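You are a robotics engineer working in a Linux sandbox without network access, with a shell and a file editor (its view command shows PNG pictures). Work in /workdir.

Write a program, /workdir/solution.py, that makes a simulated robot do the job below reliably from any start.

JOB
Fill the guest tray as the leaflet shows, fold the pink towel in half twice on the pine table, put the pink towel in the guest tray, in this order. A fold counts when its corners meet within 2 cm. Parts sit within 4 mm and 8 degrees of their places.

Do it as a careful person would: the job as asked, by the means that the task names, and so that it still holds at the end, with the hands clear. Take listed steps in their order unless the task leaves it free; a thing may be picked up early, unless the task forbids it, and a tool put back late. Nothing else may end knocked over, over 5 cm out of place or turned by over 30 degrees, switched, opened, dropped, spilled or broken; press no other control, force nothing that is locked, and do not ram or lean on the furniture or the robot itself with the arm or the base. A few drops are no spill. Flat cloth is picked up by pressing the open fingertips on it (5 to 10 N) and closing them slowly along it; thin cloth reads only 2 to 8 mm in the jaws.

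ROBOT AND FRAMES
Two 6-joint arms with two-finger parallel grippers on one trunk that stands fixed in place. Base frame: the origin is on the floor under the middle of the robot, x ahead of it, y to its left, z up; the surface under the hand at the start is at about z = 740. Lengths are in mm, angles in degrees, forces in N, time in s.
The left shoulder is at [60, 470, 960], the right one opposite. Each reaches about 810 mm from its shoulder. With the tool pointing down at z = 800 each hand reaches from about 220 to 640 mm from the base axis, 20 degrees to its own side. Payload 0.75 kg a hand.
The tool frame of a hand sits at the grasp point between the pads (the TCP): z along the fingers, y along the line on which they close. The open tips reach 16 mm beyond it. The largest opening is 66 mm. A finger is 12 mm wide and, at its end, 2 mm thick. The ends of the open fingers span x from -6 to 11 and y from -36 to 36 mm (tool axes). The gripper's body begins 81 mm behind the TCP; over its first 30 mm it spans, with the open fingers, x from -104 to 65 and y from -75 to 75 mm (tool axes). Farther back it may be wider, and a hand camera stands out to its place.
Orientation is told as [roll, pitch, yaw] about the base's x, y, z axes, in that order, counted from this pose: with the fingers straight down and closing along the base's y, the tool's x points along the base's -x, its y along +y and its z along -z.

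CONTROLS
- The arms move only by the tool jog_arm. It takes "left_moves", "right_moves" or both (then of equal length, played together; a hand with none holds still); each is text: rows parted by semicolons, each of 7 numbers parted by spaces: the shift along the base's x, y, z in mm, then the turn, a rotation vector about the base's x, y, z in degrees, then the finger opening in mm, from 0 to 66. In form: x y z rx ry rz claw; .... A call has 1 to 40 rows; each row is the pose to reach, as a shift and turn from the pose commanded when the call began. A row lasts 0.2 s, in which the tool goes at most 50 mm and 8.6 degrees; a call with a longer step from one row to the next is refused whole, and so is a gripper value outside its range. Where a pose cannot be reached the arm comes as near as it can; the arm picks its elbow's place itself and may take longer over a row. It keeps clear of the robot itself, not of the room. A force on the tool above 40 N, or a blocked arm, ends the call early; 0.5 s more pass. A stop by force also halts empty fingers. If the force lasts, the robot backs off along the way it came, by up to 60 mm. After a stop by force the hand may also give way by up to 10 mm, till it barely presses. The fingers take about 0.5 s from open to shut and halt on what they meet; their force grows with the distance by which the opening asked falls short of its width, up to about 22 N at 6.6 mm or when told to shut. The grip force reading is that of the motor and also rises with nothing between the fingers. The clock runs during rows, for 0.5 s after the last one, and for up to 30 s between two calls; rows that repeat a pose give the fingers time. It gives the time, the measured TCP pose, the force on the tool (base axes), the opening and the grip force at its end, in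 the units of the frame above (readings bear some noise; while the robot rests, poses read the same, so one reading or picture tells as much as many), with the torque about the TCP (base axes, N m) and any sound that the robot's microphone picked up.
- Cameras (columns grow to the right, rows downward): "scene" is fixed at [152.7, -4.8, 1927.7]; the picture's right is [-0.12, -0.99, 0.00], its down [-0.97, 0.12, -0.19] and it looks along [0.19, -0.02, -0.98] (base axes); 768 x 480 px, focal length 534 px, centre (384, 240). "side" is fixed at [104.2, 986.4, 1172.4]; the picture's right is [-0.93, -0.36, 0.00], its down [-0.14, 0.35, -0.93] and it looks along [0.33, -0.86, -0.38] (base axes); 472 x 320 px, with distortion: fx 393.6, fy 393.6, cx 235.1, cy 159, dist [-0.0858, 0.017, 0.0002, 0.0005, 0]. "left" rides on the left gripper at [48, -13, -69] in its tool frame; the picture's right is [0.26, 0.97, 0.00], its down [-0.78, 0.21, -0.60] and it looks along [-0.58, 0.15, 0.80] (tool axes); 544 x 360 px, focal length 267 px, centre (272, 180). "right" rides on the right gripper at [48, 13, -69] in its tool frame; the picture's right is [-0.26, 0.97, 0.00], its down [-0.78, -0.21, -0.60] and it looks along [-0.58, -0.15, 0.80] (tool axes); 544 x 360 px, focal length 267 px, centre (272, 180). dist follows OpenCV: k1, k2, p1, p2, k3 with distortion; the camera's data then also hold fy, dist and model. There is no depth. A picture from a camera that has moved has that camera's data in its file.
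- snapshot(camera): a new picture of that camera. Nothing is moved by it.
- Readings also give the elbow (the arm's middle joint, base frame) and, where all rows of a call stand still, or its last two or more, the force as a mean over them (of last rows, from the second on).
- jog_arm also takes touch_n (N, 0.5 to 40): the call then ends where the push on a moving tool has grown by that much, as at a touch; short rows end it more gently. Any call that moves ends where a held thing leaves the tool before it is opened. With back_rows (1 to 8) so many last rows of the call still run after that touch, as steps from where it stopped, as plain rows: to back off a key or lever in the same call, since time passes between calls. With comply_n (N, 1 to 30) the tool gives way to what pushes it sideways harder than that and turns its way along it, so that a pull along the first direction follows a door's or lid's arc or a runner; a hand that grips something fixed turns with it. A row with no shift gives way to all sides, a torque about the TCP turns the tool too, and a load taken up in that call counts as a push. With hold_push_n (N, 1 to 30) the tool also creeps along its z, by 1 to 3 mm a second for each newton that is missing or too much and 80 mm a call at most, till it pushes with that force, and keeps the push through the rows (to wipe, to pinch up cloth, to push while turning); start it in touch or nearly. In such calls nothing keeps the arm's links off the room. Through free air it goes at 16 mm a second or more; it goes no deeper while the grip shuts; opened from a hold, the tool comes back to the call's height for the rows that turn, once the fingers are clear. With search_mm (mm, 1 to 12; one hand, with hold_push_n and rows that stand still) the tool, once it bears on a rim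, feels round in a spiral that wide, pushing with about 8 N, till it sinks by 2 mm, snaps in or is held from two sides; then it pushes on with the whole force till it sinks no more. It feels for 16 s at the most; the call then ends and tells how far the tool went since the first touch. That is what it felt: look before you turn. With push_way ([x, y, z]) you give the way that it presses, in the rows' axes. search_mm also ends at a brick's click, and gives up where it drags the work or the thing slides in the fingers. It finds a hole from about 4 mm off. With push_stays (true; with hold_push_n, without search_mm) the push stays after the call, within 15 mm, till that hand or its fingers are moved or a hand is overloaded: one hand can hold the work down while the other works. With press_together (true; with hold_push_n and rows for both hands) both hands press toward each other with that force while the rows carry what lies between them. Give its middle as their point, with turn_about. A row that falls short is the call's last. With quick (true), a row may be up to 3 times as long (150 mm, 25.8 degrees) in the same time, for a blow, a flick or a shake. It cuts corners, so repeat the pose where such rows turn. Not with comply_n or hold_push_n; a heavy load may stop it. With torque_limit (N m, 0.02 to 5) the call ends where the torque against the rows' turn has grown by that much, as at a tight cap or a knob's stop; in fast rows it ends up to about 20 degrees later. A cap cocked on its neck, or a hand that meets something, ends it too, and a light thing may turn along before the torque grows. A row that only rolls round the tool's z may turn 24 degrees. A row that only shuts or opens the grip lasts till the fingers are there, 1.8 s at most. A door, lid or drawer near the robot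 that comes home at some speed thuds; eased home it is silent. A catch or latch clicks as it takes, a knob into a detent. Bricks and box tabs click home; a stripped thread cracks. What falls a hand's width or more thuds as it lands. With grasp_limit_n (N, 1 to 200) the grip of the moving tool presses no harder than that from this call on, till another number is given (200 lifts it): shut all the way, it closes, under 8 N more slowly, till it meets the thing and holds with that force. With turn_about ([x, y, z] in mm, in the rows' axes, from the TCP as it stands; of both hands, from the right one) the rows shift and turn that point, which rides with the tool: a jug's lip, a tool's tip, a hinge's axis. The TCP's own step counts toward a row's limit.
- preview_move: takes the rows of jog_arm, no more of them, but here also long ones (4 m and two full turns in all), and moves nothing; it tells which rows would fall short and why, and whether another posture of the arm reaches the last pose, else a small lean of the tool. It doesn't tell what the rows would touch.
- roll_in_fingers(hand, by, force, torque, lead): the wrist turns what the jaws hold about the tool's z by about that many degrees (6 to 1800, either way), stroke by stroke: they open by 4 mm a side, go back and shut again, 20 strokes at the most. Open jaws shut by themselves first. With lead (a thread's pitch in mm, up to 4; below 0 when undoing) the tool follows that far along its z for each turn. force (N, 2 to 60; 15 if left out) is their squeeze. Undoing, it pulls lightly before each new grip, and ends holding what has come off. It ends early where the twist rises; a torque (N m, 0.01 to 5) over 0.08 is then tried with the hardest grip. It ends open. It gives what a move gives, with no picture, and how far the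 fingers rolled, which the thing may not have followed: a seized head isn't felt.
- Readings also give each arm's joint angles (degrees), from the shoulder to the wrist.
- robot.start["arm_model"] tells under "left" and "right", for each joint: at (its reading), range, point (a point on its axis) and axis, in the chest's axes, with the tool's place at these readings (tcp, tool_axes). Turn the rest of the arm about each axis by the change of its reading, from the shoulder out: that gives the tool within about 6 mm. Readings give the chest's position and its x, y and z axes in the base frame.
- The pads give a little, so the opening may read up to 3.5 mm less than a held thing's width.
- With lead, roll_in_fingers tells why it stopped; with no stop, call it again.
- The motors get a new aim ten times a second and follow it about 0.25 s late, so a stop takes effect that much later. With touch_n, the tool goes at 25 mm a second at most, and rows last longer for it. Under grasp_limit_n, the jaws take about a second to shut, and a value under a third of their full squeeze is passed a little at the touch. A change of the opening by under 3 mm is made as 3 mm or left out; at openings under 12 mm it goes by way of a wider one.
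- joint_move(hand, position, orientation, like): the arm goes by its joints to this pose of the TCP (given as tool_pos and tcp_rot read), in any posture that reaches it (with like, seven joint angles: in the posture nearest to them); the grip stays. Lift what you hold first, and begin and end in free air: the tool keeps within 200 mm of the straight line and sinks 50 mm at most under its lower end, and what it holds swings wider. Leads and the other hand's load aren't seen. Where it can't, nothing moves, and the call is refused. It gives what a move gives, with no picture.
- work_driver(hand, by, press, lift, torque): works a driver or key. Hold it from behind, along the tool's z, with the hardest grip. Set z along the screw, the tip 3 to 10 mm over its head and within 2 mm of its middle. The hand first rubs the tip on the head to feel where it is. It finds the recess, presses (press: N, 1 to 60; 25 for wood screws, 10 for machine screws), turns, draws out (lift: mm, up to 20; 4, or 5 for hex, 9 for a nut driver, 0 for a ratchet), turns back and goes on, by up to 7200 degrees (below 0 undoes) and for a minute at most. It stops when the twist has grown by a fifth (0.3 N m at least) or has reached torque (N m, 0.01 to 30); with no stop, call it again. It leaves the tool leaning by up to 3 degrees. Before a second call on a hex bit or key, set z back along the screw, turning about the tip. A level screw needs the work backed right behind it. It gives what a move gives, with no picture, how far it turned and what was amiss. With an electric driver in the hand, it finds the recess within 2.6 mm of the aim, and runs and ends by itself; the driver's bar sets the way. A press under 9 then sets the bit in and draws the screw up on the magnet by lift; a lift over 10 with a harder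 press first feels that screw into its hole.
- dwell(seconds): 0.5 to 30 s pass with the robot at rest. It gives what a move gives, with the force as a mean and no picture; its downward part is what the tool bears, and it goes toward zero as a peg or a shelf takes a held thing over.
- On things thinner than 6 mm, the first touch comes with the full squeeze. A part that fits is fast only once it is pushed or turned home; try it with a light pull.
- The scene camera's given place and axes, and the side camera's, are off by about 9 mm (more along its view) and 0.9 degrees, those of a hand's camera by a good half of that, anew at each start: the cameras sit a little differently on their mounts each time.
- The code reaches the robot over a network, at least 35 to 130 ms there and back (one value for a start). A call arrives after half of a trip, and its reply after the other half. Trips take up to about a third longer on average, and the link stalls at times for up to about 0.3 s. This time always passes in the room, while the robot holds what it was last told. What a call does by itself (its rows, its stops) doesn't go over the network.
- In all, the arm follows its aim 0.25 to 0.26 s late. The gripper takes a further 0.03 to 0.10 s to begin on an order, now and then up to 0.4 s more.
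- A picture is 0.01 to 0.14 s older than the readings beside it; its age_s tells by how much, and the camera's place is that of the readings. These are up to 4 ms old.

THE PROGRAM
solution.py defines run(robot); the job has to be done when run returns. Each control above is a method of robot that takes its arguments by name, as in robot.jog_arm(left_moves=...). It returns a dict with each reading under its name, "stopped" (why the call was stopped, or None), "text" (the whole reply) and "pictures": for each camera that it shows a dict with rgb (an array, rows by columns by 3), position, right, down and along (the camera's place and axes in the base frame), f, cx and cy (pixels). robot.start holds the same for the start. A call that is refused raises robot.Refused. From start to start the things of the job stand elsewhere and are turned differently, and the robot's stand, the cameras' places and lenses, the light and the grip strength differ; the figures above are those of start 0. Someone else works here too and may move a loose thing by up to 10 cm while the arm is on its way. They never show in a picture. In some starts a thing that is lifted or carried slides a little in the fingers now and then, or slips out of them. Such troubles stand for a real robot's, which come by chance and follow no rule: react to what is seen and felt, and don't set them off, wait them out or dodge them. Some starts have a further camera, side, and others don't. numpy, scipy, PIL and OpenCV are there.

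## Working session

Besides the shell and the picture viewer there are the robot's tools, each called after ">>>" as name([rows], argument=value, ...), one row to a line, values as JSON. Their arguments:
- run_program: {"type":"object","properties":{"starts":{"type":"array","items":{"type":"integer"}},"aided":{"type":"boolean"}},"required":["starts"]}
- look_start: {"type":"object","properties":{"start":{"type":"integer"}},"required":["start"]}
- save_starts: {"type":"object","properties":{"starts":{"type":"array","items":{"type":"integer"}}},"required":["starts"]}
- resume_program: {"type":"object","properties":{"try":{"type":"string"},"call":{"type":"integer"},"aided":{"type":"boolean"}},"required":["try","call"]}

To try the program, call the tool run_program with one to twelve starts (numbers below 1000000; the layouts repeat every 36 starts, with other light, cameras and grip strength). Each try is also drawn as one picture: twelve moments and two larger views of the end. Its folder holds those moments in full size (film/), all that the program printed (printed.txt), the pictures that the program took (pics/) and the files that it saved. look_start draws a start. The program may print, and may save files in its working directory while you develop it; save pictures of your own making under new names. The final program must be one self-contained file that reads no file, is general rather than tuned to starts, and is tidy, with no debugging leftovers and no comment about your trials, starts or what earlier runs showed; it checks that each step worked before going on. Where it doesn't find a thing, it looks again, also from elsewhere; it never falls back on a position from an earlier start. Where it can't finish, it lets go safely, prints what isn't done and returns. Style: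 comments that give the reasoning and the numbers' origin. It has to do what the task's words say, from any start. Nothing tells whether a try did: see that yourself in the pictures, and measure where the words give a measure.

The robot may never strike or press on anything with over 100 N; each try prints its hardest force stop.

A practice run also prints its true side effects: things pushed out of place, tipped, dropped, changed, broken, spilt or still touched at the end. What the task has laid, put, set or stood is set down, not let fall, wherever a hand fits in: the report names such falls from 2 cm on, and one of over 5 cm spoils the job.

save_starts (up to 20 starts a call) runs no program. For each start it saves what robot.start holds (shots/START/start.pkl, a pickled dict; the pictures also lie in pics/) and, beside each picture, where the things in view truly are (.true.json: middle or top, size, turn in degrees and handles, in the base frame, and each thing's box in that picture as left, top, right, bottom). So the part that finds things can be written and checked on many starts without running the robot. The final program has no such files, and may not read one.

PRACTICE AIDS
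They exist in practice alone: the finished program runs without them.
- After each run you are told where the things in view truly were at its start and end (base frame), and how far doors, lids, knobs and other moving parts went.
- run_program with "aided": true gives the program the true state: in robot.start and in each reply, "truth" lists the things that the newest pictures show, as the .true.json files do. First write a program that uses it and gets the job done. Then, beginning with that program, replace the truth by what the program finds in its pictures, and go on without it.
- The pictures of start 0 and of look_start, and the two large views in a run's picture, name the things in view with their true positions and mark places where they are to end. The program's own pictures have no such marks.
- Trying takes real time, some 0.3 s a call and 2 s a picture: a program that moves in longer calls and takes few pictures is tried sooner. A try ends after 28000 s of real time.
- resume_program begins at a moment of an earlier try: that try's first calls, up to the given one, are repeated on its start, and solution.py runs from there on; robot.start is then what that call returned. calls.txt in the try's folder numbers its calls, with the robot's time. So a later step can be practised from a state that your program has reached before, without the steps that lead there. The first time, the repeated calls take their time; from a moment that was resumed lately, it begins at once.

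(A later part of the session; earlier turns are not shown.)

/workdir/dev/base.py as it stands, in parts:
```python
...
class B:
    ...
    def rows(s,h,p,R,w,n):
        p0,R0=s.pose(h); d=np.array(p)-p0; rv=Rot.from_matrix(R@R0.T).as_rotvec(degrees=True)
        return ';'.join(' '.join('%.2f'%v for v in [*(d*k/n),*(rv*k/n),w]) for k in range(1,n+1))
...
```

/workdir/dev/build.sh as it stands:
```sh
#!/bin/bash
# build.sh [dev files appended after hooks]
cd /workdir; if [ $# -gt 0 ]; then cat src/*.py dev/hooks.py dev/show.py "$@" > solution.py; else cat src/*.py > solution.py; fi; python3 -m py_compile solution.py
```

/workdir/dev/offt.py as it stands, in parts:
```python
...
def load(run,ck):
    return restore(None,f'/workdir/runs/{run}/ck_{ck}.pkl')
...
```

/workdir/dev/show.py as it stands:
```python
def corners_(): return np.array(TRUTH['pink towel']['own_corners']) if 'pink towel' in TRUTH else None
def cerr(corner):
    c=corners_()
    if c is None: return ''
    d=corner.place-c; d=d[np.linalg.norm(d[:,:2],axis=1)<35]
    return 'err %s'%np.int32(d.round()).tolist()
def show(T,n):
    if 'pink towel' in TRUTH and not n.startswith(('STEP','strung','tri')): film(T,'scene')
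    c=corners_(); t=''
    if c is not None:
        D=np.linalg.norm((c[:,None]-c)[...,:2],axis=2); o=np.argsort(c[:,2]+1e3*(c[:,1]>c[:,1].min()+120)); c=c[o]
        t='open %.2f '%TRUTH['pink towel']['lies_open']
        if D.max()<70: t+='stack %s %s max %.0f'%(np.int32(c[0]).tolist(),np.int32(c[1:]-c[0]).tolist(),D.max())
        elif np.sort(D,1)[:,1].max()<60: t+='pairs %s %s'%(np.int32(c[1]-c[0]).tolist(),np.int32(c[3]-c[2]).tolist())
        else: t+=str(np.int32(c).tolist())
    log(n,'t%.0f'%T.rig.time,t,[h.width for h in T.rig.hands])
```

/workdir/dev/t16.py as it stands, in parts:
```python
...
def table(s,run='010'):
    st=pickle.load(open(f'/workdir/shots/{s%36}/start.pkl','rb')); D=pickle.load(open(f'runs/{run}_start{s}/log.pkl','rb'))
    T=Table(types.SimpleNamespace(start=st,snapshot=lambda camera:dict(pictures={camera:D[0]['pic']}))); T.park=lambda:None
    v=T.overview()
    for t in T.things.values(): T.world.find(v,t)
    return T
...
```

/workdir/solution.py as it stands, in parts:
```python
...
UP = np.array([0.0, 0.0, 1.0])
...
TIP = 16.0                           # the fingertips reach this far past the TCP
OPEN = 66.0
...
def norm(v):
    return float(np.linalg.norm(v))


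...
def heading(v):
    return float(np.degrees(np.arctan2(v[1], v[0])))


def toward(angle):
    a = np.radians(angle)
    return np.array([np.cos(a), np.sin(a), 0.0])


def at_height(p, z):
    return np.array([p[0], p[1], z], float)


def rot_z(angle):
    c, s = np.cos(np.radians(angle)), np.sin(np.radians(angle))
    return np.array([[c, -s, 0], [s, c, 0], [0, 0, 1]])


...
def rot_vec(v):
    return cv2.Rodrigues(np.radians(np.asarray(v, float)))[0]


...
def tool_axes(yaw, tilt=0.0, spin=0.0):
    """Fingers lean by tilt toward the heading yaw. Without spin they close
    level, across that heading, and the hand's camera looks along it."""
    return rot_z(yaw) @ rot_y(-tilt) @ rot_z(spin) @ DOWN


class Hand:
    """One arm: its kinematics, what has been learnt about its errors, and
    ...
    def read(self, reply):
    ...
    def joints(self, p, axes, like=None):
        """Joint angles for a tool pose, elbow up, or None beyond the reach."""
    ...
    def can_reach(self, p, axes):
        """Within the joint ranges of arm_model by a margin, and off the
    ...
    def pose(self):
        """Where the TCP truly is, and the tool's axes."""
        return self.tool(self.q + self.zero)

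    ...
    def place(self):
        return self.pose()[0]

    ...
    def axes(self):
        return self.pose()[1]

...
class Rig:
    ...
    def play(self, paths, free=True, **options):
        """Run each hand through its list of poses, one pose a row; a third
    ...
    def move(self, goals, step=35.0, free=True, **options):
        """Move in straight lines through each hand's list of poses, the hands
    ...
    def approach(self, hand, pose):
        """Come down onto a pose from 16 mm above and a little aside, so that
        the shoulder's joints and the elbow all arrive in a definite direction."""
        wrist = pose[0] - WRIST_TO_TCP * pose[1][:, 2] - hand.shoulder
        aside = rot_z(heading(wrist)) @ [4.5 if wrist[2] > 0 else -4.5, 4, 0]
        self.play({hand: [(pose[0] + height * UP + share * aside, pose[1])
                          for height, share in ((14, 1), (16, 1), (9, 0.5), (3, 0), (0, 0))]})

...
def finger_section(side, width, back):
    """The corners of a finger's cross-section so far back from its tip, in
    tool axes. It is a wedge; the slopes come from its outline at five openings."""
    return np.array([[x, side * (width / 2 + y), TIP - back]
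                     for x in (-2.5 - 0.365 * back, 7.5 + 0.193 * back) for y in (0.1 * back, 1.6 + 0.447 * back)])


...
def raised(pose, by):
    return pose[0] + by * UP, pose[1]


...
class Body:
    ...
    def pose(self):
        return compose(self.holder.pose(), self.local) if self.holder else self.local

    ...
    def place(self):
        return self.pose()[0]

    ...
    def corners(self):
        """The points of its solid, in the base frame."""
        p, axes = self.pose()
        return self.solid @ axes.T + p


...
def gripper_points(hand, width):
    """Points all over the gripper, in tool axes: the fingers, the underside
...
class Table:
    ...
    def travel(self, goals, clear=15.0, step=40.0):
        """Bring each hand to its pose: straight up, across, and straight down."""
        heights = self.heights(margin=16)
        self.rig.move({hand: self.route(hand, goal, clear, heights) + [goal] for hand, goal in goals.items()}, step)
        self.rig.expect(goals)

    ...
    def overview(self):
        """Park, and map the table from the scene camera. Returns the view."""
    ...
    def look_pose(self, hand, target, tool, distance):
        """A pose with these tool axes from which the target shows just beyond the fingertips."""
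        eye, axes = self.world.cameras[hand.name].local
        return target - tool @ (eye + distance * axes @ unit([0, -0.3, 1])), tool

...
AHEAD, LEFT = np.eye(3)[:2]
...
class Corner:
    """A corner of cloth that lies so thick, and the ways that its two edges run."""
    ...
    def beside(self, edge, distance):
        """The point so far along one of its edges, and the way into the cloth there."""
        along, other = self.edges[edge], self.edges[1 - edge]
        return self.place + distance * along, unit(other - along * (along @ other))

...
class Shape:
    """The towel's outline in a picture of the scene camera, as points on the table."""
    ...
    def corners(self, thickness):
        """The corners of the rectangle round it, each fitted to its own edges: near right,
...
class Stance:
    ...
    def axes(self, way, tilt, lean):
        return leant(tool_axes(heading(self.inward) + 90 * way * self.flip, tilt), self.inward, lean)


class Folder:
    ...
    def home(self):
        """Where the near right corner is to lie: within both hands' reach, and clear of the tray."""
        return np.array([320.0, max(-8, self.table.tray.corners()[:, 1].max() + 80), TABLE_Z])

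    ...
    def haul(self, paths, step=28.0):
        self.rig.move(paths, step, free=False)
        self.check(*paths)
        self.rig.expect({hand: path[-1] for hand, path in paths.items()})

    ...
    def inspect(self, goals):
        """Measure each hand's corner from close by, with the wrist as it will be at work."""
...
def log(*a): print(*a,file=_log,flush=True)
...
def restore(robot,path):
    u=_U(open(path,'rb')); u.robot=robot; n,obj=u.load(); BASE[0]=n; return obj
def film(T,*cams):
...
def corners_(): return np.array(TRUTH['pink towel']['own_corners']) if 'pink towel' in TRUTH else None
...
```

```bash
cd /workdir; cat src/20_shapes.py; for r in 065 066 067 068; do echo == $r; grep -v -e '^LOOK' -e '^FILM' -e plan -e inspect runs/${r}_start29/log.txt | cut -c1-170; done
```

```text
# --------------------------------------------------------------------------
# The things' shapes, in mm, each about the middle of its foot
# --------------------------------------------------------------------------

def ring(z, half_x, half_y=None, corner=None):
    """Points round a level circle, or round a rectangle with rounded corners."""
    half_y = half_x if half_y is None else half_y
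    corner = half_x if corner is None else corner
    a = np.radians(np.arange(5.625, 360, 11.25))
    return np.stack([np.sign(np.cos(a)) * (half_x - corner) + corner * np.cos(a),
                     np.sign(np.sin(a)) * (half_y - corner) + corner * np.sin(a), np.full(len(a), z)], 1)


class Piece:
    """A convex piece of a thing, whose outline shows as an edge of `colour`.
    The points `cut` close it where the thing goes on, so no edge is sought there."""

    def __init__(self, colour, points, cut=()):
        self.colour = colour
        self.points = np.vstack([*points, *cut])
        self.cut = np.arange(len(self.points)) >= sum(map(len, points))

    def beyond(self, normal, level):
        """What is left of it beyond a plane, or None."""
        depth = self.points @ normal - level
        if depth.min() >= 0 or depth.max() <= 0:
            return self if depth.min() >= 0 else None
        kept, lost = depth > 0, depth <= 0
        t = (depth[kept, None] / (depth[kept, None] - depth[lost]))[..., None]
        crossings = (self.points[kept, None] * (1 - t) + self.points[lost] * t).reshape(-1, 3)
        return Piece(self.colour, [self.points[kept & ~self.cut]], [self.points[kept & self.cut], crossings])


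def bottle(colour):
    # The white label hides the colour below z = 38.
    return [Piece(colour, [ring(56, 15), ring(64, 10.5)], [ring(38, 15)]),
            Piece(colour, [ring(78, 10.5), ring(79, 9.7)], [ring(64, 10.5)])]


def finger_section(side, width, back):
    """The corners of a finger's cross-section so far back from its tip, in
    tool axes. It is a wedge; the slopes come from its outline at five openings."""
    return np.array([[x, side * (width / 2 + y), TIP - back]
                     for x in (-2.5 - 0.365 * back, 7.5 + 0.193 * back) for y in (0.1 * back, 1.6 + 0.447 * back)])


def finger_pair(width):
    return [Piece("dark", [finger_section(side, width, 0)], [finger_section(side, width, 30)]) for side in (-1, 1)]


# The tray's pockets: middle, then half sizes and corner radius. They are cut into a board at z = 12.
BOARD_Z, POCKET_Z, TRAY_HEIGHT = 12.0, 5.0, 24.0
TRAY_HALF = np.array([140.0, 146.0])
POCKETS = {"soap dish": ((-78.0, -95.9), (44.4, 30.1, 0.5)), "tumbler": ((89.8, -95.9), (28.5,)),
           "guest shampoo": ((11.9, -117.5), (16.5,)), "guest lotion": ((11.9, -74.4), (16.5,))}
# The two compartments inside the walls: the middle of each one's floor, and its half sizes.
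BOARD = (np.array([0.0, -95.5, BOARD_Z]), np.array([131.5, 42.0]))
TOWEL_BAY = (np.array([0.0, 47.0, POCKET_Z]), np.array([133.0, 92.0]))

SHAPES = {
    "guest tray": [Piece("dark", [ring(z, *TRAY_HALF, 0.5) for z in (0, TRAY_HEIGHT)])]
    + [Piece("dark", [ring(BOARD_Z, *size) + [*middle, 0]]) for middle, size in POCKETS.values()],
    "soap dish": [Piece("white", [ring(20, 42.5, 28, 8.6), ring(19, 43, 28.5, 9.1)], [ring(10, 42.5, 28, 8.6)])],
    "guest soap": [Piece("yellow", [ring(z, 33 - k, 20 - k, 6 - k) for z, k in ((0, 4), (1.2, 1.2), (4, 0), (20, 0), (22.8, 1.2), (24, 4))])],
    # The tumbler's lower wall mirrors the wood and is no use.
    "tumbler": [Piece("teal", [ring(87.5, 28)], [ring(65, 27.5)])],
    "guest shampoo": bottle("orange"),
    "guest lotion": bottle("purple"),
}
# Each thing as one convex solid that stands on z = 0.
SOLIDS = {name: np.vstack([piece.points for piece in pieces] + [pieces[0].points * [1, 1, 0]])
          for name, pieces in SHAPES.items()}
== 065
TRIAL {'lean': 24, 'E': 32, 'aside': 55, 'drop': 0, 'follow': 0, 'Hh': 33} rim at 0 turn 1 [323, 0, 3] [[-7, -2, 5], [1, -8, 13], [8, 2, 21]] max 16
  pushed e 9 h 0.6 w 66.0 dz 1.6
  risen e 23 h 29.8 w 45.8
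  closed e 36 h 34.7 w 9.0 [319, 21, 29] [[-6, -1, 9], [3, 15, 35], [9, 29, 39]] max 34
  lifted 9.0 [316, 52, 84] [[-7, -1, 11], [3, 15, 35], [6, 26, 36]] max 30
  hang 8.8 [325, 193, 229] [[-7, 0, 2], [-4, 7, 32], [1, 19, 39]] max 21
  laid 7.3
  end caught [274, 48, 4] [[35, -45, -1], [44, -48, 9], [41, -34, 19]] max 65
== 066
TRIAL {'lean': 24, 'E': 32, 'aside': 55, 'drop': 0, 'follow': 0, 'Hh': 33, 'N': 6, 'push': 12} rim at 0 turn 1 [323, 0, 3] [[-7, -2, 5], [1, -8, 13], [8, 2, 21]] max 16
  pushed e 10 h 0.6 w 66.0 dz 1.6
  closed e 24 h 29.8 w 30.1 [321, 14, 24] [[-6, -1, 9], [5, 5, 30], [6, 14, 30]] max 19
  lifted 11.5 [318, 52, 85] [[-6, 1, 9], [3, 17, 30], [9, 25, 33]] max 28
  peek 8.4 [433, -27, 1002] [424, 50, 90] [[-4, -14, 176], [10, -26, 193], [25, -34, 196]] max 42
  shaken 8.4 [419, 51, 82] [[-4, -14, 176], [11, -26, 194], [26, -34, 197]] max 43
  hang 8.4 [308, 206, 69] [[9, -4, 172], [15, -6, 186], [21, 6, 198]] max 22
  laid 8.2
  end caught [291, 142, 4] [[26, -124, -1], [32, -126, 5], [31, -121, 11]] max 130
== 067
TRIAL slice 55 rim at 0 turn 1 [323, 0, 3] [[-7, -2, 5], [1, -8, 13], [8, 2, 21]] max 16
  pushed e 9 h 0.6 w 66.0 dz 1.3
   (24, 30, 44, 30, 0) e 25 h 28.4 w 44.2 [328, 2, 8] [[-6, -1, 5], [3, -4, 20], [3, 6, 22]] max 11
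   (27, 13, 44, 0, 0) e 32 h 17.2 w 44.2 [310, 11, 3] [[-4, -2, 5], [2, -6, 18], [3, 5, 21]] max 11
  closed e 35 h 21.2 w 8.5 [305, 11, 4] [[-4, -2, 5], [0, -3, 23], [1, 10, 31]] max 13
  lifted 8.5 [315, 24, 57] [[-6, -1, 5], [-11, 10, 40], [-14, 31, 52]] max 34
  peek 8.2 [432, -24, 991] [398, 51, 238] [[7, 3, -9], [33, 2, 29], [45, -5, 28]] max 45
  shaken 8.2
  hang 8.1 [321, 166, 213] [[-3, 21, -16], [-8, 27, 5], [-12, 42, 18]] max 44
  laid 6.8
  end caught [264, 34, 4] [[29, -14, 5], [36, -21, 11], [38, -10, 17]] max 42
TRIAL slice2 55 rim at 0 turn -25 [264, 34, 4] [[29, -14, 5], [36, -21, 11], [38, -10, 17]] max 42
  pushed e 9 h 0.5 w 66.0 dz 2.0
   (22, 28, 44, -20, 0) e 23 h 25.6 w 43.0 [275, 52, 36] [[21, 0, -6], [32, 0, 5], [36, 5, 2]] max 36
   (26, 12, 44, 0, 0) e 29 h 11.1 w 43.0 [294, 50, 41] [[13, 0, -11], [22, 1, -2], [23, 7, -2]] max 24
  closed e 35 h 21.7 w 8.4 [290, 49, 48] [[14, 0, -11], [21, 0, -2], [23, 2, 0]] max 23
  lifted 8.2 [302, 73, 111] [[14, -2, -10], [21, -3, 0], [23, 0, 1]] max 23
  peek 8.1 [437, -27, 992] [422, 15, 271] [[13, -8, -9], [16, -17, 4], [15, -24, 6]] max 28
  shaken 8.1
  hang 8.1 [338, 189, 242] [[10, 12, 2], [15, 9, 13], [18, 6, 17]] max 19
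  laid 8.1
  end caught [332, -12, 9] [[14, 21, 2], [24, 15, 14], [23, 20, 24]] max 30
== 068
TRIAL rock 55 rim at 0 turn 1 [323, 0, 3] [[-7, -2, 5], [1, -8, 13], [8, 2, 21]] max 16
  pushed e 9 h 3.2 w 65.8 dz 2.4
   (20, 28, 46, 0, 22) e 23 h 33.5 w 45.0 [319, 11, 4] [[-4, 0, 21], [5, 5, 42], [6, 13, 43]] max 16
   (24, 27, 42, 0, 7) e 25 h 23.8 w 42.0 [319, 11, 4] [[-4, -1, 16], [5, 2, 35], [5, 10, 37]] max 14
  closed e 31 h 28.3 w 8.2 [318, 9, 4] [[-2, 2, 22], [8, 6, 42], [5, 17, 50]] max 18
  lifted 8.2 [317, 8, 4] [[0, 30, 81], [7, 41, 104], [7, 51, 112]] max 51
  laid 8.2
  end MISSED [316, 9, 3] [[-2, -4, 6], [5, -9, 12], [2, 0, 20]] max 10
TRIAL rock 55 rim at 0 turn 1 [316, 9, 3] [[-2, -4, 6], [5, -9, 12], [2, 0, 20]] max 10
  pushed e 9 h 3.1 w 66.0 dz 2.5
   (20, 28, 46, 0, 22) e 24 h 31.3 w 45.0 [315, 22, 4] [[-2, 0, 20], [7, 3, 42], [3, 10, 45]] max 11
   (24, 27, 42, 0, 7) e 27 h 27.9 w 42.1 [315, 22, 4] [[-2, 1, 22], [9, 5, 43], [5, 13, 47]] max 14
  closed e 33 h 31.2 w 6.5 [314, 21, 4] [[-1, 6, 31], [12, 9, 48], [9, 18, 54]] max 20
  lifted 6.5 [311, 20, 5] [[5, 28, 79], [14, 38, 99], [13, 51, 107]] max 53
  laid 6.5
  end MISSED [311, 21, 3] [[-1, -5, 6], [7, -11, 12], [4, -1, 20]] max 13
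```

```bash
cd /workdir; cat dev/lq.py dev/lp.py; cat dev/tl5.sh
```

```text
# lq.py RUNDIR cam [scale cols]: whole pictures of a hand camera, upright -> view/a.png
import pickle,cv2,numpy as np,sys
R=[];f=open('/workdir/runs/%s/log.pkl'%sys.argv[1],'rb')
while True:
    try:R.append(pickle.load(f))
    except EOFError:break
k=float(sys.argv[3]) if len(sys.argv)>3 else 2; c=int(sys.argv[4]) if len(sys.argv)>4 else 3
ims=[cv2.putText(cv2.resize(np.uint8(255*(r['pic']['rgb'][10:210,150:410][::-1,::-1]/255.)**.7),None,fx=k,fy=k,interpolation=cv2.INTER_CUBIC),str(n),(2,14),0,.55,(0,0,255),2) for n,r in enumerate(R) if r['cam']==sys.argv[2]]
ims+=[ims[0]*0]*(-len(ims)%c)
cv2.imwrite('/workdir/view/a.png',np.vstack([np.hstack(ims[k:k+c]) for k in range(0,len(ims),c)])[...,::-1])
# lp.py RUNDIR [first [last]]: left-camera close-ups, upright -> view/a.png
import pickle,cv2,numpy as np,sys
R=[];f=open('/workdir/runs/%s/log.pkl'%sys.argv[1],'rb')
while True:
    try:R.append(pickle.load(f))
    except EOFError:break
a=int(sys.argv[2]) if len(sys.argv)>2 else 0; b=int(sys.argv[3]) if len(sys.argv)>3 else 999
ims=[cv2.putText(cv2.resize(np.uint8(255*(r['pic']['rgb'][60:215,215:395][::-1,::-1]/255.)**.7),None,fx=1.75,fy=1.75,interpolation=cv2.INTER_CUBIC),str(n),(2,14),0,.55,(0,0,255),2) for n,r in enumerate(R) if r['cam']=='left' and a<=n<=b]
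c=5; ims+=[ims[0]*0]*(-len(ims)%c)
cv2.imwrite('/workdir/view/a.png',np.vstack([np.hstack(ims[k:k+c]) for k in range(0,len(ims),c)])[...,::-1])
for r in "$@"; do echo "== $r"; grep -v "^LOOK\|^FILM\|fit \|plan\|inspect\|RESUMED" /workdir/runs/${r}_start*/log.txt | cut -c1-200; done
```

```bash
cd /workdir; cat > dev/sc6.py <<'EOF'
i_=lambda v:np.int32(np.round(v)).tolist()
ORDER=[]
def stack():
    c=corners_()
    if not ORDER: ORDER.extend(np.argsort(c[:,2]))
    c=c[ORDER]; return '%s %s max %.0f'%(i_(c[0]-[0,0,740]),i_(c[1:]-c[0]),np.linalg.norm((c[:,None]-c)[...,:2],axis=2).max())
def spread_(): c=corners_(); return np.linalg.norm((c[:,None]-c)[...,:2],axis=2).max()
def packet(F):
    c=Shape(F.table.overview()).corners(24)[0]
    if c is None:
        p=corners_(); c=Corner(at_height([p[:,0].min()-3,p[:,1].min()-3],740),[LEFT,AHEAD],24)
    return c
def variant(): return int(os.getcwd().split('/')[-1].split('_')[0])
# rows for the pad's far corner P: e, h, opening, lean, tilt, yaw
VAR=dict(
 pry=dict(low=(9,24,0,8),rows=[(10,5,63,24,8,10),(11,10,60,24,16,12),(12,14,58,24,24,12),(13,18,56,24,32,12),(15,22,53,24,38,8),(18,28,48,24,38,0),(24,31,40,24,38,-4),(29,32,28,24,38,-2),(31,32,16,24,38,0),(32,32,5,24,38,0),(32,32,0,24,38,0),(32,32,0,24,38,0)],
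    back=[(31,33,10),(28,33,22),(23,31,36),(15,25,48),(7,16,56)]),
)
def pad_pose(edge,inward,row,dz=0):
    e,h,w,lean,tilt,yaw=row
    a=rot_z(heading(inward)-90+yaw)@rot_vec([lean,0,0])@tool_axes(0,tilt)
    rest=1.6*np.sin(np.radians(lean))
    return at_height(edge+e*inward+5*np.cross(inward,UP),740+dz+h+rest)-a@[-2.5,-w/2,TIP],a,w
def cycle(F,c,name,aside=55,off=None,watch=False,peek=False):
    T,rig=F.table,F.rig; H,L=rig.right,rig.left; V=VAR[name]; rows=V['rows']; E,Hh=rows[-1][:2]; hold=rows[-1][3:]
    def st():
        edge,inward=c.beside(1,aside); return edge+8*inward,inward
    F.mishaps=1; F.inspect({H:(c,pad_pose(*st(),(0,0,0,20,0,0))[1])}); F.mishaps=0
    edge,inward=st(); s0=stack()
    d=(corners_()[ORDER[0]]-edge)@inward-3
    if off is not None: edge=edge+(d+off)*inward; d=-off
    log('TRIAL',name,aside,'rim at %.0f'%d,'turn %.0f'%(heading(inward)-90),s0)
    def P(edge,inward,rows,dz): return [pad_pose(edge,inward,(*r,*hold)[:6],dz) for r in rows]
    push,*m=V['low']; low=P(edge,inward,[(e,1,66,*m) for e in [-20]*5+[-13,-6,0,push/2,push,push]],0)
    T.travel({H:(*raised(low[0],45),66),**({L:(*T.look_pose(L,c.place+25*inward+15*UP,tool_axes(-42,27),210),OPEN)} if watch else {})},20); rig.approach(H,raised(low[0],3))
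    rig.play({H:low},False,hold_push_n=3,push_way=[0,0,-1]); dz=H.place[2]-low[-1][0][2]+1
    def where():
        p=H.place+H.axes@[-2.5,-H.width/2,TIP]-edge
        return 'e %.0f h %.1f w %.1f%s'%(p@inward,p[2]-dz,H.width,' SHORT'*rig.short)
    log('  pushed',where(),'dz %.1f'%dz)
    k=0
    if watch:
        for n in (len(rows)-6,): rig.play({H:P(edge,inward,rows[k:n],dz)},False); film(T,'left','right'); log('  ',rows[n-1],where(),stack()); k=n
    rig.play({H:P(edge,inward,rows[k:],dz)},False); film(T,'right'); log('  closed',where(),stack())
    if watch: film(T,'left'); rig.move({L:[raised(L.pose(),120),(np.array([250,380,1050.]),L.axes)]})
    def at(edge,inward,e,h,dz=0): return pad_pose(edge,inward,(E+e,h,0,*hold),dz)[:2]
    F.haul({H:[at(edge,inward,25,90)]},20); film(T,'right'); w1=H.width; log('  lifted',w1,stack())
    c1=corners_()[ORDER]; caught=c1[:,2].min()>762
    if caught:
        e0,i0=edge,inward; inward=LEFT; edge=np.array([F.home[0]+aside,F.home[1]+6,740])
        F.haul({H:[at(e0,i0,100,245),at(edge+[0,-60,0],toward(10),0,255)]},22)
        if peek:
            film(T,'right'); log('  turned',H.width,stack())
            rig.play({H:[raised(H.pose(),z) for z in ([25]*2+[-15]*2)*3+[0]]},False,quick=True); rig.robot.dwell(seconds=2); log('  shaken',H.width)
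        F.haul({H:[at(edge,inward,165,250)]},22)
        rig.robot.dwell(seconds=1); film(T,'scene'); log('  hang',H.width,stack())
        rig.play({H:[at(edge,inward,x,z+33) for x,z in ((120,163),(75,118),(45,83),(25,58))]},False,quick=True)
    F.haul({H:[at(edge,inward,x,z+Hh,dz) for x,z in ((5,20),(0,0))]},20); log('  laid',H.width)
    rig.play({H:P(edge,inward,V['back'],dz)},False)
    rig.move({H:[(H.place-18*inward+6*UP,H.axes),(H.place-30*inward+60*UP,H.axes)]},12,free=False)
    p=at_height(edge-aside*rot_z(-90)@inward,752)
    T.travel({H:(*T.look_pose(H,p+15*(AHEAD+LEFT),tool_axes(55,0),170),OPEN)},20); film(T,'right'); log('  end','caught' if caught else 'MISSED',stack())
EOF
cat > dev/exp30.py <<'EOF'
@guarded
def run(robot):
    F=restore(robot,'/workdir/runs/047_start29/ck_packet.pkl'); T=F.table; T.side=False
    for name in ('pry','pry'):
        cycle(F,packet(F),name,off=0,peek=True,watch=True)
        if spread_()>45: break
EOF
dev/build.sh dev/sc6.py dev/exp30.py; cat > /tmp/t.py <<'EOF'
import os,pickle
os.environ['LOGFILE']='/dev/null'
exec(open('/workdir/solution.py').read())
st=pickle.load(open('/workdir/shots/29/start.pkl','rb')); H=Hand('right',st)
for r in [(0,0,66,24,0,8)]+VAR['pry']['rows']:
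    p,a,w=pad_pose(np.array([375,0,740.]),LEFT,r)
    S=np.vstack([finger_section(s,w,0) for s in (-1,1)])@a.T+p
    print(r,i_(H.joints(p,a)),np.round(S[[0,2,4]]-[375,0,740],1).tolist(), i_((gripper_points(H,w)@a.T+p)[72:,2].min()))
for y in (-180,-390):
  for x in (287,337):
    p,a,w=pad_pose(np.array([x,y,745.]),AHEAD,VAR['pry']['rows'][-1]); print(i_(H.joints(p,a)),H.can_reach(p,a))
    p,a,w=pad_pose(np.array([x+165,y,963.]),AHEAD,VAR['pry']['rows'][-1]); print('  up',i_(H.joints(p,a)),H.can_reach(p,a))
EOF
python3 /tmp/t.py
```

```text
(0, 0, 66, 24, 0, 8) [52, 50, 71, 25, 45, 28] [[5.0, 0.0, 0.7], [-4.9, -1.4, 0.7], [-3.4, 59.7, 27.5]] 812
(10, 5, 63, 24, 8, 10) [54, 48, 76, 19, 35, 33] [[5.0, 10.0, 5.7], [-4.9, 8.8, 4.4], [-5.0, 66.7, 31.3]] 811
(11, 10, 60, 24, 16, 12) [57, 45, 82, 11, 25, 39] [[5.0, 11.0, 10.7], [-4.6, 10.1, 8.1], [-6.4, 64.6, 35.1]] 808
(12, 14, 58, 24, 24, 12) [59, 43, 87, -10, 17, 61] [[5.0, 12.0, 14.7], [-4.3, 11.7, 10.9], [-6.0, 63.8, 38.2]] 800
(13, 18, 56, 24, 32, 12) [62, 42, 91, -51, 14, 104] [[5.0, 13.0, 18.7], [-3.7, 13.3, 13.8], [-5.6, 63.0, 41.4]] 791
(15, 22, 53, 24, 38, 8) [65, 43, 91, -75, 21, 132] [[5.0, 15.0, 22.7], [-3.2, 16.4, 17.0], [-1.7, 62.9, 44.2]] 785
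(18, 28, 48, 24, 38, 0) [67, 45, 87, -67, 29, 131] [[5.0, 18.0, 28.7], [-2.9, 20.5, 23.0], [5.0, 61.9, 48.2]] 790
(24, 31, 40, 24, 38, -4) [68, 46, 84, -64, 33, 131] [[5.0, 24.0, 31.7], [-2.7, 27.0, 26.0], [7.5, 60.5, 47.9]] 791
(29, 32, 28, 24, 38, -2) [68, 46, 85, -66, 31, 131] [[5.0, 29.0, 32.7], [-2.8, 31.8, 27.0], [5.9, 54.6, 44.0]] 790
(31, 32, 16, 24, 38, 0) [67, 45, 87, -68, 29, 132] [[5.0, 31.0, 32.7], [-2.9, 33.5, 27.0], [5.0, 45.6, 39.2]] 788
(32, 32, 5, 24, 38, 0) [67, 45, 88, -70, 28, 134] [[5.0, 32.0, 32.7], [-2.9, 34.5, 27.0], [5.0, 36.6, 34.7]] 785
(32, 32, 0, 24, 38, 0) [67, 44, 89, -70, 28, 135] [[5.0, 32.0, 32.7], [-2.9, 34.5, 27.0], [5.0, 32.0, 32.7]] 784
(32, 32, 0, 24, 38, 0) [67, 44, 89, -70, 28, 135] [[5.0, 32.0, 32.7], [-2.9, 34.5, 27.0], [5.0, 32.0, 32.7]] 784
[66, 43, 92, -34, 78, -179] False
  up [50, 58, 61, -40, 84, 161] True
[60, 46, 85, -37, 79, 176] False
  up [46, 67, 42, -41, 89, 152] False
[48, 25, 135, -54, 54, -168] True
  up [31, 37, 105, -56, 57, 169] False
[41, 28, 127, -56, 54, -175] False
  up [27, 42, 93, -54, 59, 161] True
```

```bash
cd /workdir; python3 - <<'EOF'
s=open('dev/sc6.py').read()
a=s.index("VAR=dict("); b=s.index("def pad_pose")
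s=s[:a]+'''VAR=dict(
 pry=dict(low=(9,24,0,8),rows=[(10,6,63,20,6,10),(11,12,60,16,12,12),(12,17,58,12,20,12),(13,21,56,10,28,12),(15,25,53,10,35,8),(18,29,48,10,35,0),(24,31,40,10,35,-4),(29,32,28,10,35,-2),(31,32,16,10,35,0),(32,32,5,10,35,0),(32,32,0,10,35,0),(32,32,0,10,35,0)],
    back=[(31,33,10),(28,33,22),(23,31,36),(15,28,48),(7,24,56)]),
 walk=dict(low=(9,24,0,8),rows=[(10,6,63,20,6,10),(11,12,60,16,12,12),(12,17,58,12,20,12),(13,21,56,10,28,12),(14,24,54,10,35,8),(14,25,54,10,35,0),(14,26,53,10,35,-8),(14,27,52,10,35,-14),(15,27,51,10,27,-14),(16,26,50,10,19,-14),(17,26,49,10,11,-14),(18,25,48,10,3,-12),(21,26,44,12,0,-6),(25,27,36,14,0,0),(29,27,26,15,0,0),(31,27,16,15,0,0),(32,27,5,15,0,0),(32,27,0,15,0,0),(32,27,0,15,0,0)],
    back=[(31,28,10),(28,28,22),(23,27,36),(15,24,48),(7,18,56)]),
)
'''+s[b:]
s=s.replace("toward(10),0,255","toward(40),0,255")
s=s.replace("""            rig.play({H:[raised(H.pose(),z) for z in ([25]*2+[-15]*2)*3+[0]]},False,quick=True); rig.robot.dwell(seconds=2); log('  shaken',H.width)""",
"""            for amp in (1,2):
                rig.play({H:[raised(H.pose(),z*amp) for z in ([25]*2+[-15]*2)*3+[0]]},False,quick=True); rig.robot.dwell(seconds=2); log('  shaken',H.width)""")
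open('dev/sc6.py','w').write(s)
EOF
cat > dev/exp30.py <<'EOF'
@guarded
def run(robot):
    F=restore(robot,'/workdir/runs/047_start29/ck_packet.pkl'); T=F.table; T.side=False
    cycle(F,packet(F),('pry','walk')[variant()%2==0],off=0,peek=True,watch=True)
EOF
dev/build.sh dev/sc6.py dev/exp30.py; sed -i "s/VAR\['pry'\]\['rows'\]:/VAR['walk']['rows']:/" /tmp/t.py; python3 /tmp/t.py | head -20
```

```text
(0, 0, 66, 24, 0, 8) [52, 50, 71, 25, 45, 28] [[5.0, 0.0, 0.7], [-4.9, -1.4, 0.7], [-3.4, 59.7, 27.5]] 812
(10, 6, 63, 20, 6, 10) [55, 50, 70, 14, 42, 37] [[5.0, 10.0, 6.5], [-4.9, 8.6, 5.6], [-5.3, 68.3, 28.1]] 819
(11, 12, 60, 16, 12, 12) [58, 48, 72, 4, 40, 45] [[5.0, 11.0, 12.4], [-4.7, 9.5, 10.4], [-7.0, 67.4, 29.0]] 815
(12, 17, 58, 12, 20, 12) [61, 47, 74, -13, 37, 60] [[5.0, 12.0, 17.3], [-4.3, 10.7, 14.0], [-6.8, 67.5, 29.4]] 807
(13, 21, 56, 10, 28, 12) [64, 47, 78, -30, 34, 77] [[5.0, 13.0, 21.3], [-3.8, 12.0, 16.7], [-6.5, 66.9, 31.0]] 797
(14, 24, 54, 10, 35, 8) [67, 47, 79, -46, 35, 96] [[5.0, 14.0, 24.3], [-3.3, 13.8, 18.6], [-2.4, 66.7, 33.7]] 787
(14, 25, 54, 10, 35, 0) [68, 50, 74, -45, 43, 101] [[5.0, 14.0, 25.3], [-3.2, 15.0, 19.6], [5.0, 67.2, 34.7]] 788
(14, 26, 53, 10, 35, -8) [69, 53, 68, -43, 50, 105] [[5.0, 14.0, 26.3], [-3.0, 16.1, 20.6], [12.3, 65.7, 35.5]] 789
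(14, 27, 52, 10, 35, -14) [69, 55, 62, -42, 56, 108] [[5.0, 14.0, 27.3], [-2.7, 16.9, 21.6], [17.4, 63.7, 36.3]] 790
(15, 27, 51, 10, 27, -14) [66, 54, 62, -31, 54, 99] [[5.0, 15.0, 27.3], [-3.5, 17.9, 22.8], [17.2, 63.7, 36.1]] 804
(16, 26, 50, 10, 19, -14) [63, 53, 60, -20, 54, 89] [[5.0, 16.0, 26.3], [-4.0, 18.8, 23.1], [16.9, 63.8, 35.0]] 816
(17, 26, 49, 10, 11, -14) [61, 54, 57, -10, 57, 80] [[5.0, 17.0, 26.3], [-4.4, 19.7, 24.4], [16.7, 63.8, 34.8]] 828
(18, 25, 48, 10, 3, -12) [58, 56, 53, 1, 61, 69] [[5.0, 18.0, 25.3], [-4.7, 20.2, 24.8], [14.8, 64.2, 33.6]] 838
(21, 26, 44, 12, 0, -6) [56, 55, 54, 6, 60, 59] [[5.0, 21.0, 26.3], [-4.9, 22.0, 26.3], [9.5, 63.8, 35.5]] 843
(25, 27, 36, 14, 0, 0) [55, 54, 57, 9, 58, 51] [[5.0, 25.0, 27.4], [-5.0, 25.0, 27.4], [5.0, 59.9, 36.1]] 843
(29, 27, 26, 15, 0, 0) [55, 53, 58, 10, 56, 50] [[5.0, 29.0, 27.4], [-5.0, 29.0, 27.4], [5.0, 54.1, 34.1]] 842
(31, 27, 16, 15, 0, 0) [55, 53, 59, 10, 56, 50] [[5.0, 31.0, 27.4], [-5.0, 31.0, 27.4], [5.0, 46.5, 31.6]] 840
(32, 27, 5, 15, 0, 0) [55, 52, 61, 11, 55, 49] [[5.0, 32.0, 27.4], [-5.0, 32.0, 27.4], [5.0, 36.8, 28.7]] 839
(32, 27, 0, 15, 0, 0) [55, 52, 62, 11, 54, 49] [[5.0, 32.0, 27.4], [-5.0, 32.0, 27.4], [5.0, 32.0, 27.4]] 838
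(32, 27, 0, 15, 0, 0) [55, 52, 62, 11, 54, 49] [[5.0, 32.0, 27.4], [-5.0, 32.0, 27.4], [5.0, 32.0, 27.4]] 838
```

>>> resume_program(try="047_start29", call=475, aided=true)

```text
start 29: the program ran to its end; ended at 773 s after 14 calls; force stops 0; side effects: guest towel is still touched; picture: runs/069_start29/film.png
truly, at the start (base frame, mm): soap dish middle [442.0, 399.0, 750.0], turned -50.0 degrees; guest soap middle [653.0, 260.0, 752.0], turned 67.0 degrees; tumbler middle [552.0, 171.0, 784.0], turned 143.0 degrees; guest lotion middle [301.0, 148.0, 780.0], turned 109.0 degrees; guest shampoo middle [532.0, 280.0, 780.0], turned 28.0 degrees; pink towel middle [470.0, 4.0, 760.0], its own corners [[352.0, 36.0, 743.0], [432.0, -59.0, 743.0], [567.0, -128.0, 744.0], [370.0, 14.0, 764.0]], 28% lying open; pine table top [615.0, -100.0, 740.0], turned -90.0 degrees; guest tray top [445.0, -338.0, 745.0], turned -90.0 degrees
truly, at the end (base frame, mm): soap dish middle [367.0, -481.0, 755.0], turned 90.0 degrees; guest soap middle [365.0, -483.0, 761.0], turned 90.0 degrees; tumbler middle [536.0, -481.0, 789.0], turned 16.0 degrees; guest lotion middle [459.0, -460.0, 784.0], turned -36.0 degrees; guest shampoo middle [458.0, -503.0, 784.0], turned -71.0 degrees; pink towel middle [386.0, 110.0, 756.0], its own corners [[326.0, 21.0, 765.0], [317.0, 21.0, 775.0], [323.0, 33.0, 797.0], [326.0, 42.0, 798.0]], 23% lying open; pine table top [615.0, -100.0, 740.0], turned -90.0 degrees; guest tray top [445.0, -338.0, 745.0], turned -90.0 degrees
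FAILED the right hand fell short of its aim
```

>>> resume_program(try="047_start29", call=475, aided=true)

```text
start 29: the program ran to its end; ended at 778 s after 14 calls; force stops 0; side effects: guest towel is still touched; picture: runs/070_start29/film.png
truly, at the start (base frame, mm): soap dish middle [442.0, 399.0, 750.0], turned -50.0 degrees; guest soap middle [653.0, 260.0, 752.0], turned 67.0 degrees; tumbler middle [552.0, 171.0, 784.0], turned 143.0 degrees; guest lotion middle [301.0, 148.0, 780.0], turned 109.0 degrees; guest shampoo middle [532.0, 280.0, 780.0], turned 28.0 degrees; pink towel middle [470.0, 4.0, 760.0], its own corners [[352.0, 36.0, 743.0], [432.0, -59.0, 743.0], [567.0, -128.0, 744.0], [370.0, 14.0, 764.0]], 28% lying open; pine table top [615.0, -100.0, 740.0], turned -90.0 degrees; guest tray top [445.0, -338.0, 745.0], turned -90.0 degrees
truly, at the end (base frame, mm): soap dish middle [367.0, -481.0, 755.0], turned 90.0 degrees; guest soap middle [365.0, -483.0, 761.0], turned 90.0 degrees; tumbler middle [536.0, -481.0, 789.0], turned 16.0 degrees; guest lotion middle [459.0, -460.0, 784.0], turned -36.0 degrees; guest shampoo middle [458.0, -503.0, 784.0], turned -71.0 degrees; pink towel middle [385.0, 105.0, 768.0], its own corners [[323.0, 22.0, 798.0], [316.0, 18.0, 808.0], [317.0, 40.0, 835.0], [321.0, 49.0, 837.0]], 23% lying open; pine table top [615.0, -100.0, 740.0], turned -90.0 degrees; guest tray top [445.0, -338.0, 745.0], turned -90.0 degrees
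FAILED the right hand fell short of its aim
```

```bash
cd /workdir; dev/tl5.sh 069 070
```

```text
== 069
TRIAL pry 55 rim at 0 turn 1 [323, 0, 3] [[-7, -2, 5], [1, -8, 13], [8, 2, 21]] max 16
  pushed e 8 h 0.8 w 65.8 dz 1.6
   (18, 29, 48, 10, 35, 0) e 24 h 27.6 w 47.9 SHORT [324, 9, 15] [[-7, -1, 5], [1, -2, 21], [4, 10, 30]] max 16
  closed e 28 h 28.2 w 39.9 SHORT [323, 13, 19] [[-6, -3, 8], [3, 2, 31], [4, 13, 33]] max 19
FAILED the right hand fell short of its aim
== 070
TRIAL walk 55 rim at 0 turn 1 [323, 0, 3] [[-7, -2, 5], [1, -8, 13], [8, 2, 21]] max 16
  pushed e 7 h 0.8 w 65.8 dz 1.5
   (21, 26, 44, 12, 0, -6) e 18 h 23.1 w 55.8 SHORT [323, 6, 4] [[-6, -2, 5], [1, -4, 14], [4, 7, 24]] max 13
  closed e 27 h 12.7 w 8.7 [323, 5, 14] [[-8, 0, 2], [-6, 13, 30], [-2, 26, 34]] max 27
FAILED the right hand fell short of its aim
```

```bash
cd /workdir; python3 - <<'EOF'
import pickle
for r in ('069','070'):
    C=pickle.load(open('runs/%s_start29/calls.pkl'%r,'rb'))
    for n,k,rep in C[1:]:
        t=rep['text']
        if 'reach' in t: print(r,n,[l for l in t.split('\n') if 'reach' in l or 'joint' in l][:4], rep['left_tool_pos'], rep['right_tool_pos'])
EOF
```

```text
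069 jog_arm ['left_joint angles: [70.0, 15.8, 0.0, 114.2, -26.1, 27.4, 53.8]', 'right_joint angles: [67.5, 47.1, 0.0, 78.4, -45.3, 34.2, 95.4]', 'right hand out of reach, approached as far as the arm can: row 7 (row 7: the arm would meet the other arm; short by 5.0 mm and 8.0 degrees)', "right joints allow a turn about the tool's z of: [80.0, -80.0]"] [252.5, 59.1, 863.0] [360.4, 47.4, 786.5]
069 jog_arm ['left_joint angles: [70.0, 15.8, 0.0, 114.2, -26.1, 27.4, 53.8]', 'right_joint angles: [67.5, 47.1, 0.0, 78.4, -45.4, 34.2, 95.5]', 'right hand out of reach, approached as far as the arm can: row 1 (row 1: the arm would meet the other arm; short by 2.0 mm and 6.0 degrees)', "right joints allow a turn about the tool's z of: [80.0, -50.0]"] [252.4, 59.2, 862.8] [360.4, 47.3, 786.3]
069 jog_arm ['left_joint angles: [70.0, 15.8, 0.0, 114.2, -26.1, 27.4, 53.8]', 'left hand out of reach, approached as far as the arm can: row 1 (row 1: the arm would meet the other arm; short by 43.0 mm and 1.0 degrees)', 'right_joint angles: [67.5, 47.1, 0.0, 78.4, -45.4, 34.2, 95.5]', "left joints allow a turn about the tool's z of: [40.0, 0.0]"] [252.3, 59.2, 862.6] [360.3, 47.2, 786.2]
069 jog_arm ['left_joint angles: [70.0, 15.8, 0.0, 114.2, -26.1, 27.4, 53.8]', 'right_joint angles: [67.6, 47.1, 0.0, 78.4, -45.3, 34.4, 95.4]', 'right hand out of reach, approached as far as the arm can: row 1 (row 1: the arm would meet the other arm; short by 24.0 mm and 2.0 degrees)', "right joints allow a turn about the tool's z of: [80.0, -60.0]"] [252.1, 58.9, 862.2] [360.2, 47.1, 785.5]
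070 jog_arm ['left_joint angles: [69.9, 15.6, 0.0, 114.4, -26.1, 27.1, 53.7]', 'right_joint angles: [67.4, 47.1, 0.0, 79.0, -45.1, 33.8, 95.5]', 'right hand out of reach, approached as far as the arm can: row 6 (row 6: the arm would meet the other arm; short by 5.0 mm and 8.0 degrees)', "right joints allow a turn about the tool's z of: [80.0, -270.0]"] [252.6, 59.3, 863.1] [359.3, 45.2, 782.7]
```

```bash
cd /workdir; sed -i 's/,watch=True//' dev/exp30.py; python3 - <<'EOF'
s=open('dev/sc6.py').read()
s=s.replace("""    if watch:
        for n in (len(rows)-6,): rig.play({H:P(edge,inward,rows[k:n],dz)},False); film(T,'left','right');""","""    if peek:
        for n in (len(rows)-6,): rig.play({H:P(edge,inward,rows[k:n],dz)},False); film(T,'right');""")
open('dev/sc6.py','w').write(s)
EOF
dev/build.sh dev/sc6.py dev/exp30.py
```

```text
(no output)
```

>>> resume_program(try="047_start29", call=475, aided=true)

```text
start 29: the program ran to its end; ended at 802 s after 27 calls; force stops 0; side effects: none; picture: runs/071_start29/film.png
truly, at the start (base frame, mm): soap dish middle [442.0, 399.0, 750.0], turned -50.0 degrees; guest soap middle [653.0, 260.0, 752.0], turned 67.0 degrees; tumbler middle [552.0, 171.0, 784.0], turned 143.0 degrees; guest lotion middle [301.0, 148.0, 780.0], turned 109.0 degrees; guest shampoo middle [532.0, 280.0, 780.0], turned 28.0 degrees; pink towel middle [470.0, 4.0, 760.0], its own corners [[352.0, 36.0, 743.0], [432.0, -59.0, 743.0], [567.0, -128.0, 744.0], [370.0, 14.0, 764.0]], 28% lying open; pine table top [615.0, -100.0, 740.0], turned -90.0 degrees; guest tray top [445.0, -338.0, 745.0], turned -90.0 degrees
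truly, at the end (base frame, mm): soap dish middle [367.0, -481.0, 755.0], turned 90.0 degrees; guest soap middle [365.0, -483.0, 761.0], turned 90.0 degrees; tumbler middle [536.0, -481.0, 789.0], turned 16.0 degrees; guest lotion middle [459.0, -460.0, 784.0], turned -36.0 degrees; guest shampoo middle [458.0, -503.0, 784.0], turned -71.0 degrees; pink towel middle [385.0, 96.0, 754.0], its own corners [[335.0, -18.0, 745.0], [319.0, 8.0, 743.0], [332.0, -11.0, 759.0], [328.0, 2.0, 775.0]], 26% lying open; pine table top [615.0, -100.0, 740.0], turned -90.0 degrees; guest tray top [445.0, -338.0, 745.0], turned -90.0 degrees; guest tray middle [445.0, -385.0, 752.0], turned -90.0 degrees
```

>>> resume_program(try="047_start29", call=475, aided=true)

```text
start 29: the program ran to its end; ended at 804 s after 27 calls; force stops 0; side effects: none; picture: runs/072_start29/film.png
truly, at the start (base frame, mm): soap dish middle [442.0, 399.0, 750.0], turned -50.0 degrees; guest soap middle [653.0, 260.0, 752.0], turned 67.0 degrees; tumbler middle [552.0, 171.0, 784.0], turned 143.0 degrees; guest lotion middle [301.0, 148.0, 780.0], turned 109.0 degrees; guest shampoo middle [532.0, 280.0, 780.0], turned 28.0 degrees; pink towel middle [470.0, 4.0, 760.0], its own corners [[352.0, 36.0, 743.0], [432.0, -59.0, 743.0], [567.0, -128.0, 744.0], [370.0, 14.0, 764.0]], 28% lying open; pine table top [615.0, -100.0, 740.0], turned -90.0 degrees; guest tray top [445.0, -338.0, 745.0], turned -90.0 degrees
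truly, at the end (base frame, mm): soap dish middle [367.0, -481.0, 755.0], turned 90.0 degrees; guest soap middle [365.0, -483.0, 761.0], turned 90.0 degrees; tumbler middle [536.0, -481.0, 789.0], turned 16.0 degrees; guest lotion middle [459.0, -460.0, 784.0], turned -36.0 degrees; guest shampoo middle [458.0, -503.0, 784.0], turned -71.0 degrees; pink towel middle [381.0, 97.0, 751.0], its own corners [[323.0, -9.0, 743.0], [318.0, -16.0, 748.0], [336.0, -19.0, 755.0], [333.0, -5.0, 764.0]], 27% lying open; pine table top [615.0, -100.0, 740.0], turned -90.0 degrees; guest tray top [445.0, -338.0, 745.0], turned -90.0 degrees; guest tray middle [445.0, -385.0, 752.0], turned -90.0 degrees
```

```bash
cd /workdir; dev/tl5.sh 071 072; python3 dev/lq.py 071_start29 right 1.5 4; cp view/a.png view/b.png; python3 dev/lq.py 072_start29 right 1.5 4; python3 -c "
import cv2,numpy as np
cv2.imwrite('/workdir/view/a.png',np.vstack([cv2.imread('/workdir/view/b.png'),cv2.imread('/workdir/view/a.png')]))"
```

```text
== 071
TRIAL pry 55 rim at 0 turn 1 [323, 0, 3] [[-7, -2, 5], [1, -8, 13], [8, 2, 21]] max 16
  pushed e 7 h 0.7 w 66.0 dz 1.5
   (18, 29, 48, 10, 35, 0) e 20 h 23.1 w 48.3 [324, 6, 10] [[-6, -1, 5], [-4, 3, 21], [0, 14, 29]] max 16
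  closed e 35 h 32.6 w 8.7 [326, 19, 24] [[-10, 3, 15], [-2, 14, 39], [0, 21, 40]] max 21
  lifted 8.5 [324, 41, 76] [[-11, 3, 16], [-2, 14, 41], [0, 21, 41]] max 21
  turned 8.5 [352, -13, 250] [[-8, 9, 12], [8, 9, 37], [16, 11, 36]] max 24
  shaken 8.5
  shaken 8.5
  hang 8.5 [344, 177, 228] [[-17, 0, 1], [-15, 0, 28], [-16, 6, 32]] max 17
  laid 8.4
  end caught [335, -18, 5] [[-16, 26, -2], [-3, 7, 14], [-7, 20, 30]] max 31
== 072
TRIAL walk 55 rim at 0 turn 1 [323, 0, 3] [[-7, -2, 5], [1, -8, 13], [8, 2, 21]] max 16
  pushed e 7 h 0.9 w 65.8 dz 1.4
   (21, 26, 44, 12, 0, -6) e 26 h 27.6 w 44.1 [323, 19, 31] [[-6, -1, 11], [6, 9, 33], [8, 17, 34]] max 23
  closed e 32 h 31.2 w 8.4 [323, 21, 34] [[-6, 1, 11], [6, 11, 32], [12, 19, 36]] max 25
  lifted 8.2 [320, 46, 88] [[-6, 2, 11], [7, 9, 32], [13, 17, 35]] max 24
  turned 7.9 [354, -11, 264] [[1, 12, 11], [13, 4, 27], [24, 5, 29]] max 25
  shaken 7.9
  shaken 7.9
  hang 7.8 [332, 191, 239] [[-11, 10, 6], [-5, 3, 26], [1, 8, 34]] max 15
  laid 7.6
  end caught [323, -9, 3] [[-5, -7, 5], [13, -10, 12], [10, 4, 21]] max 19
```

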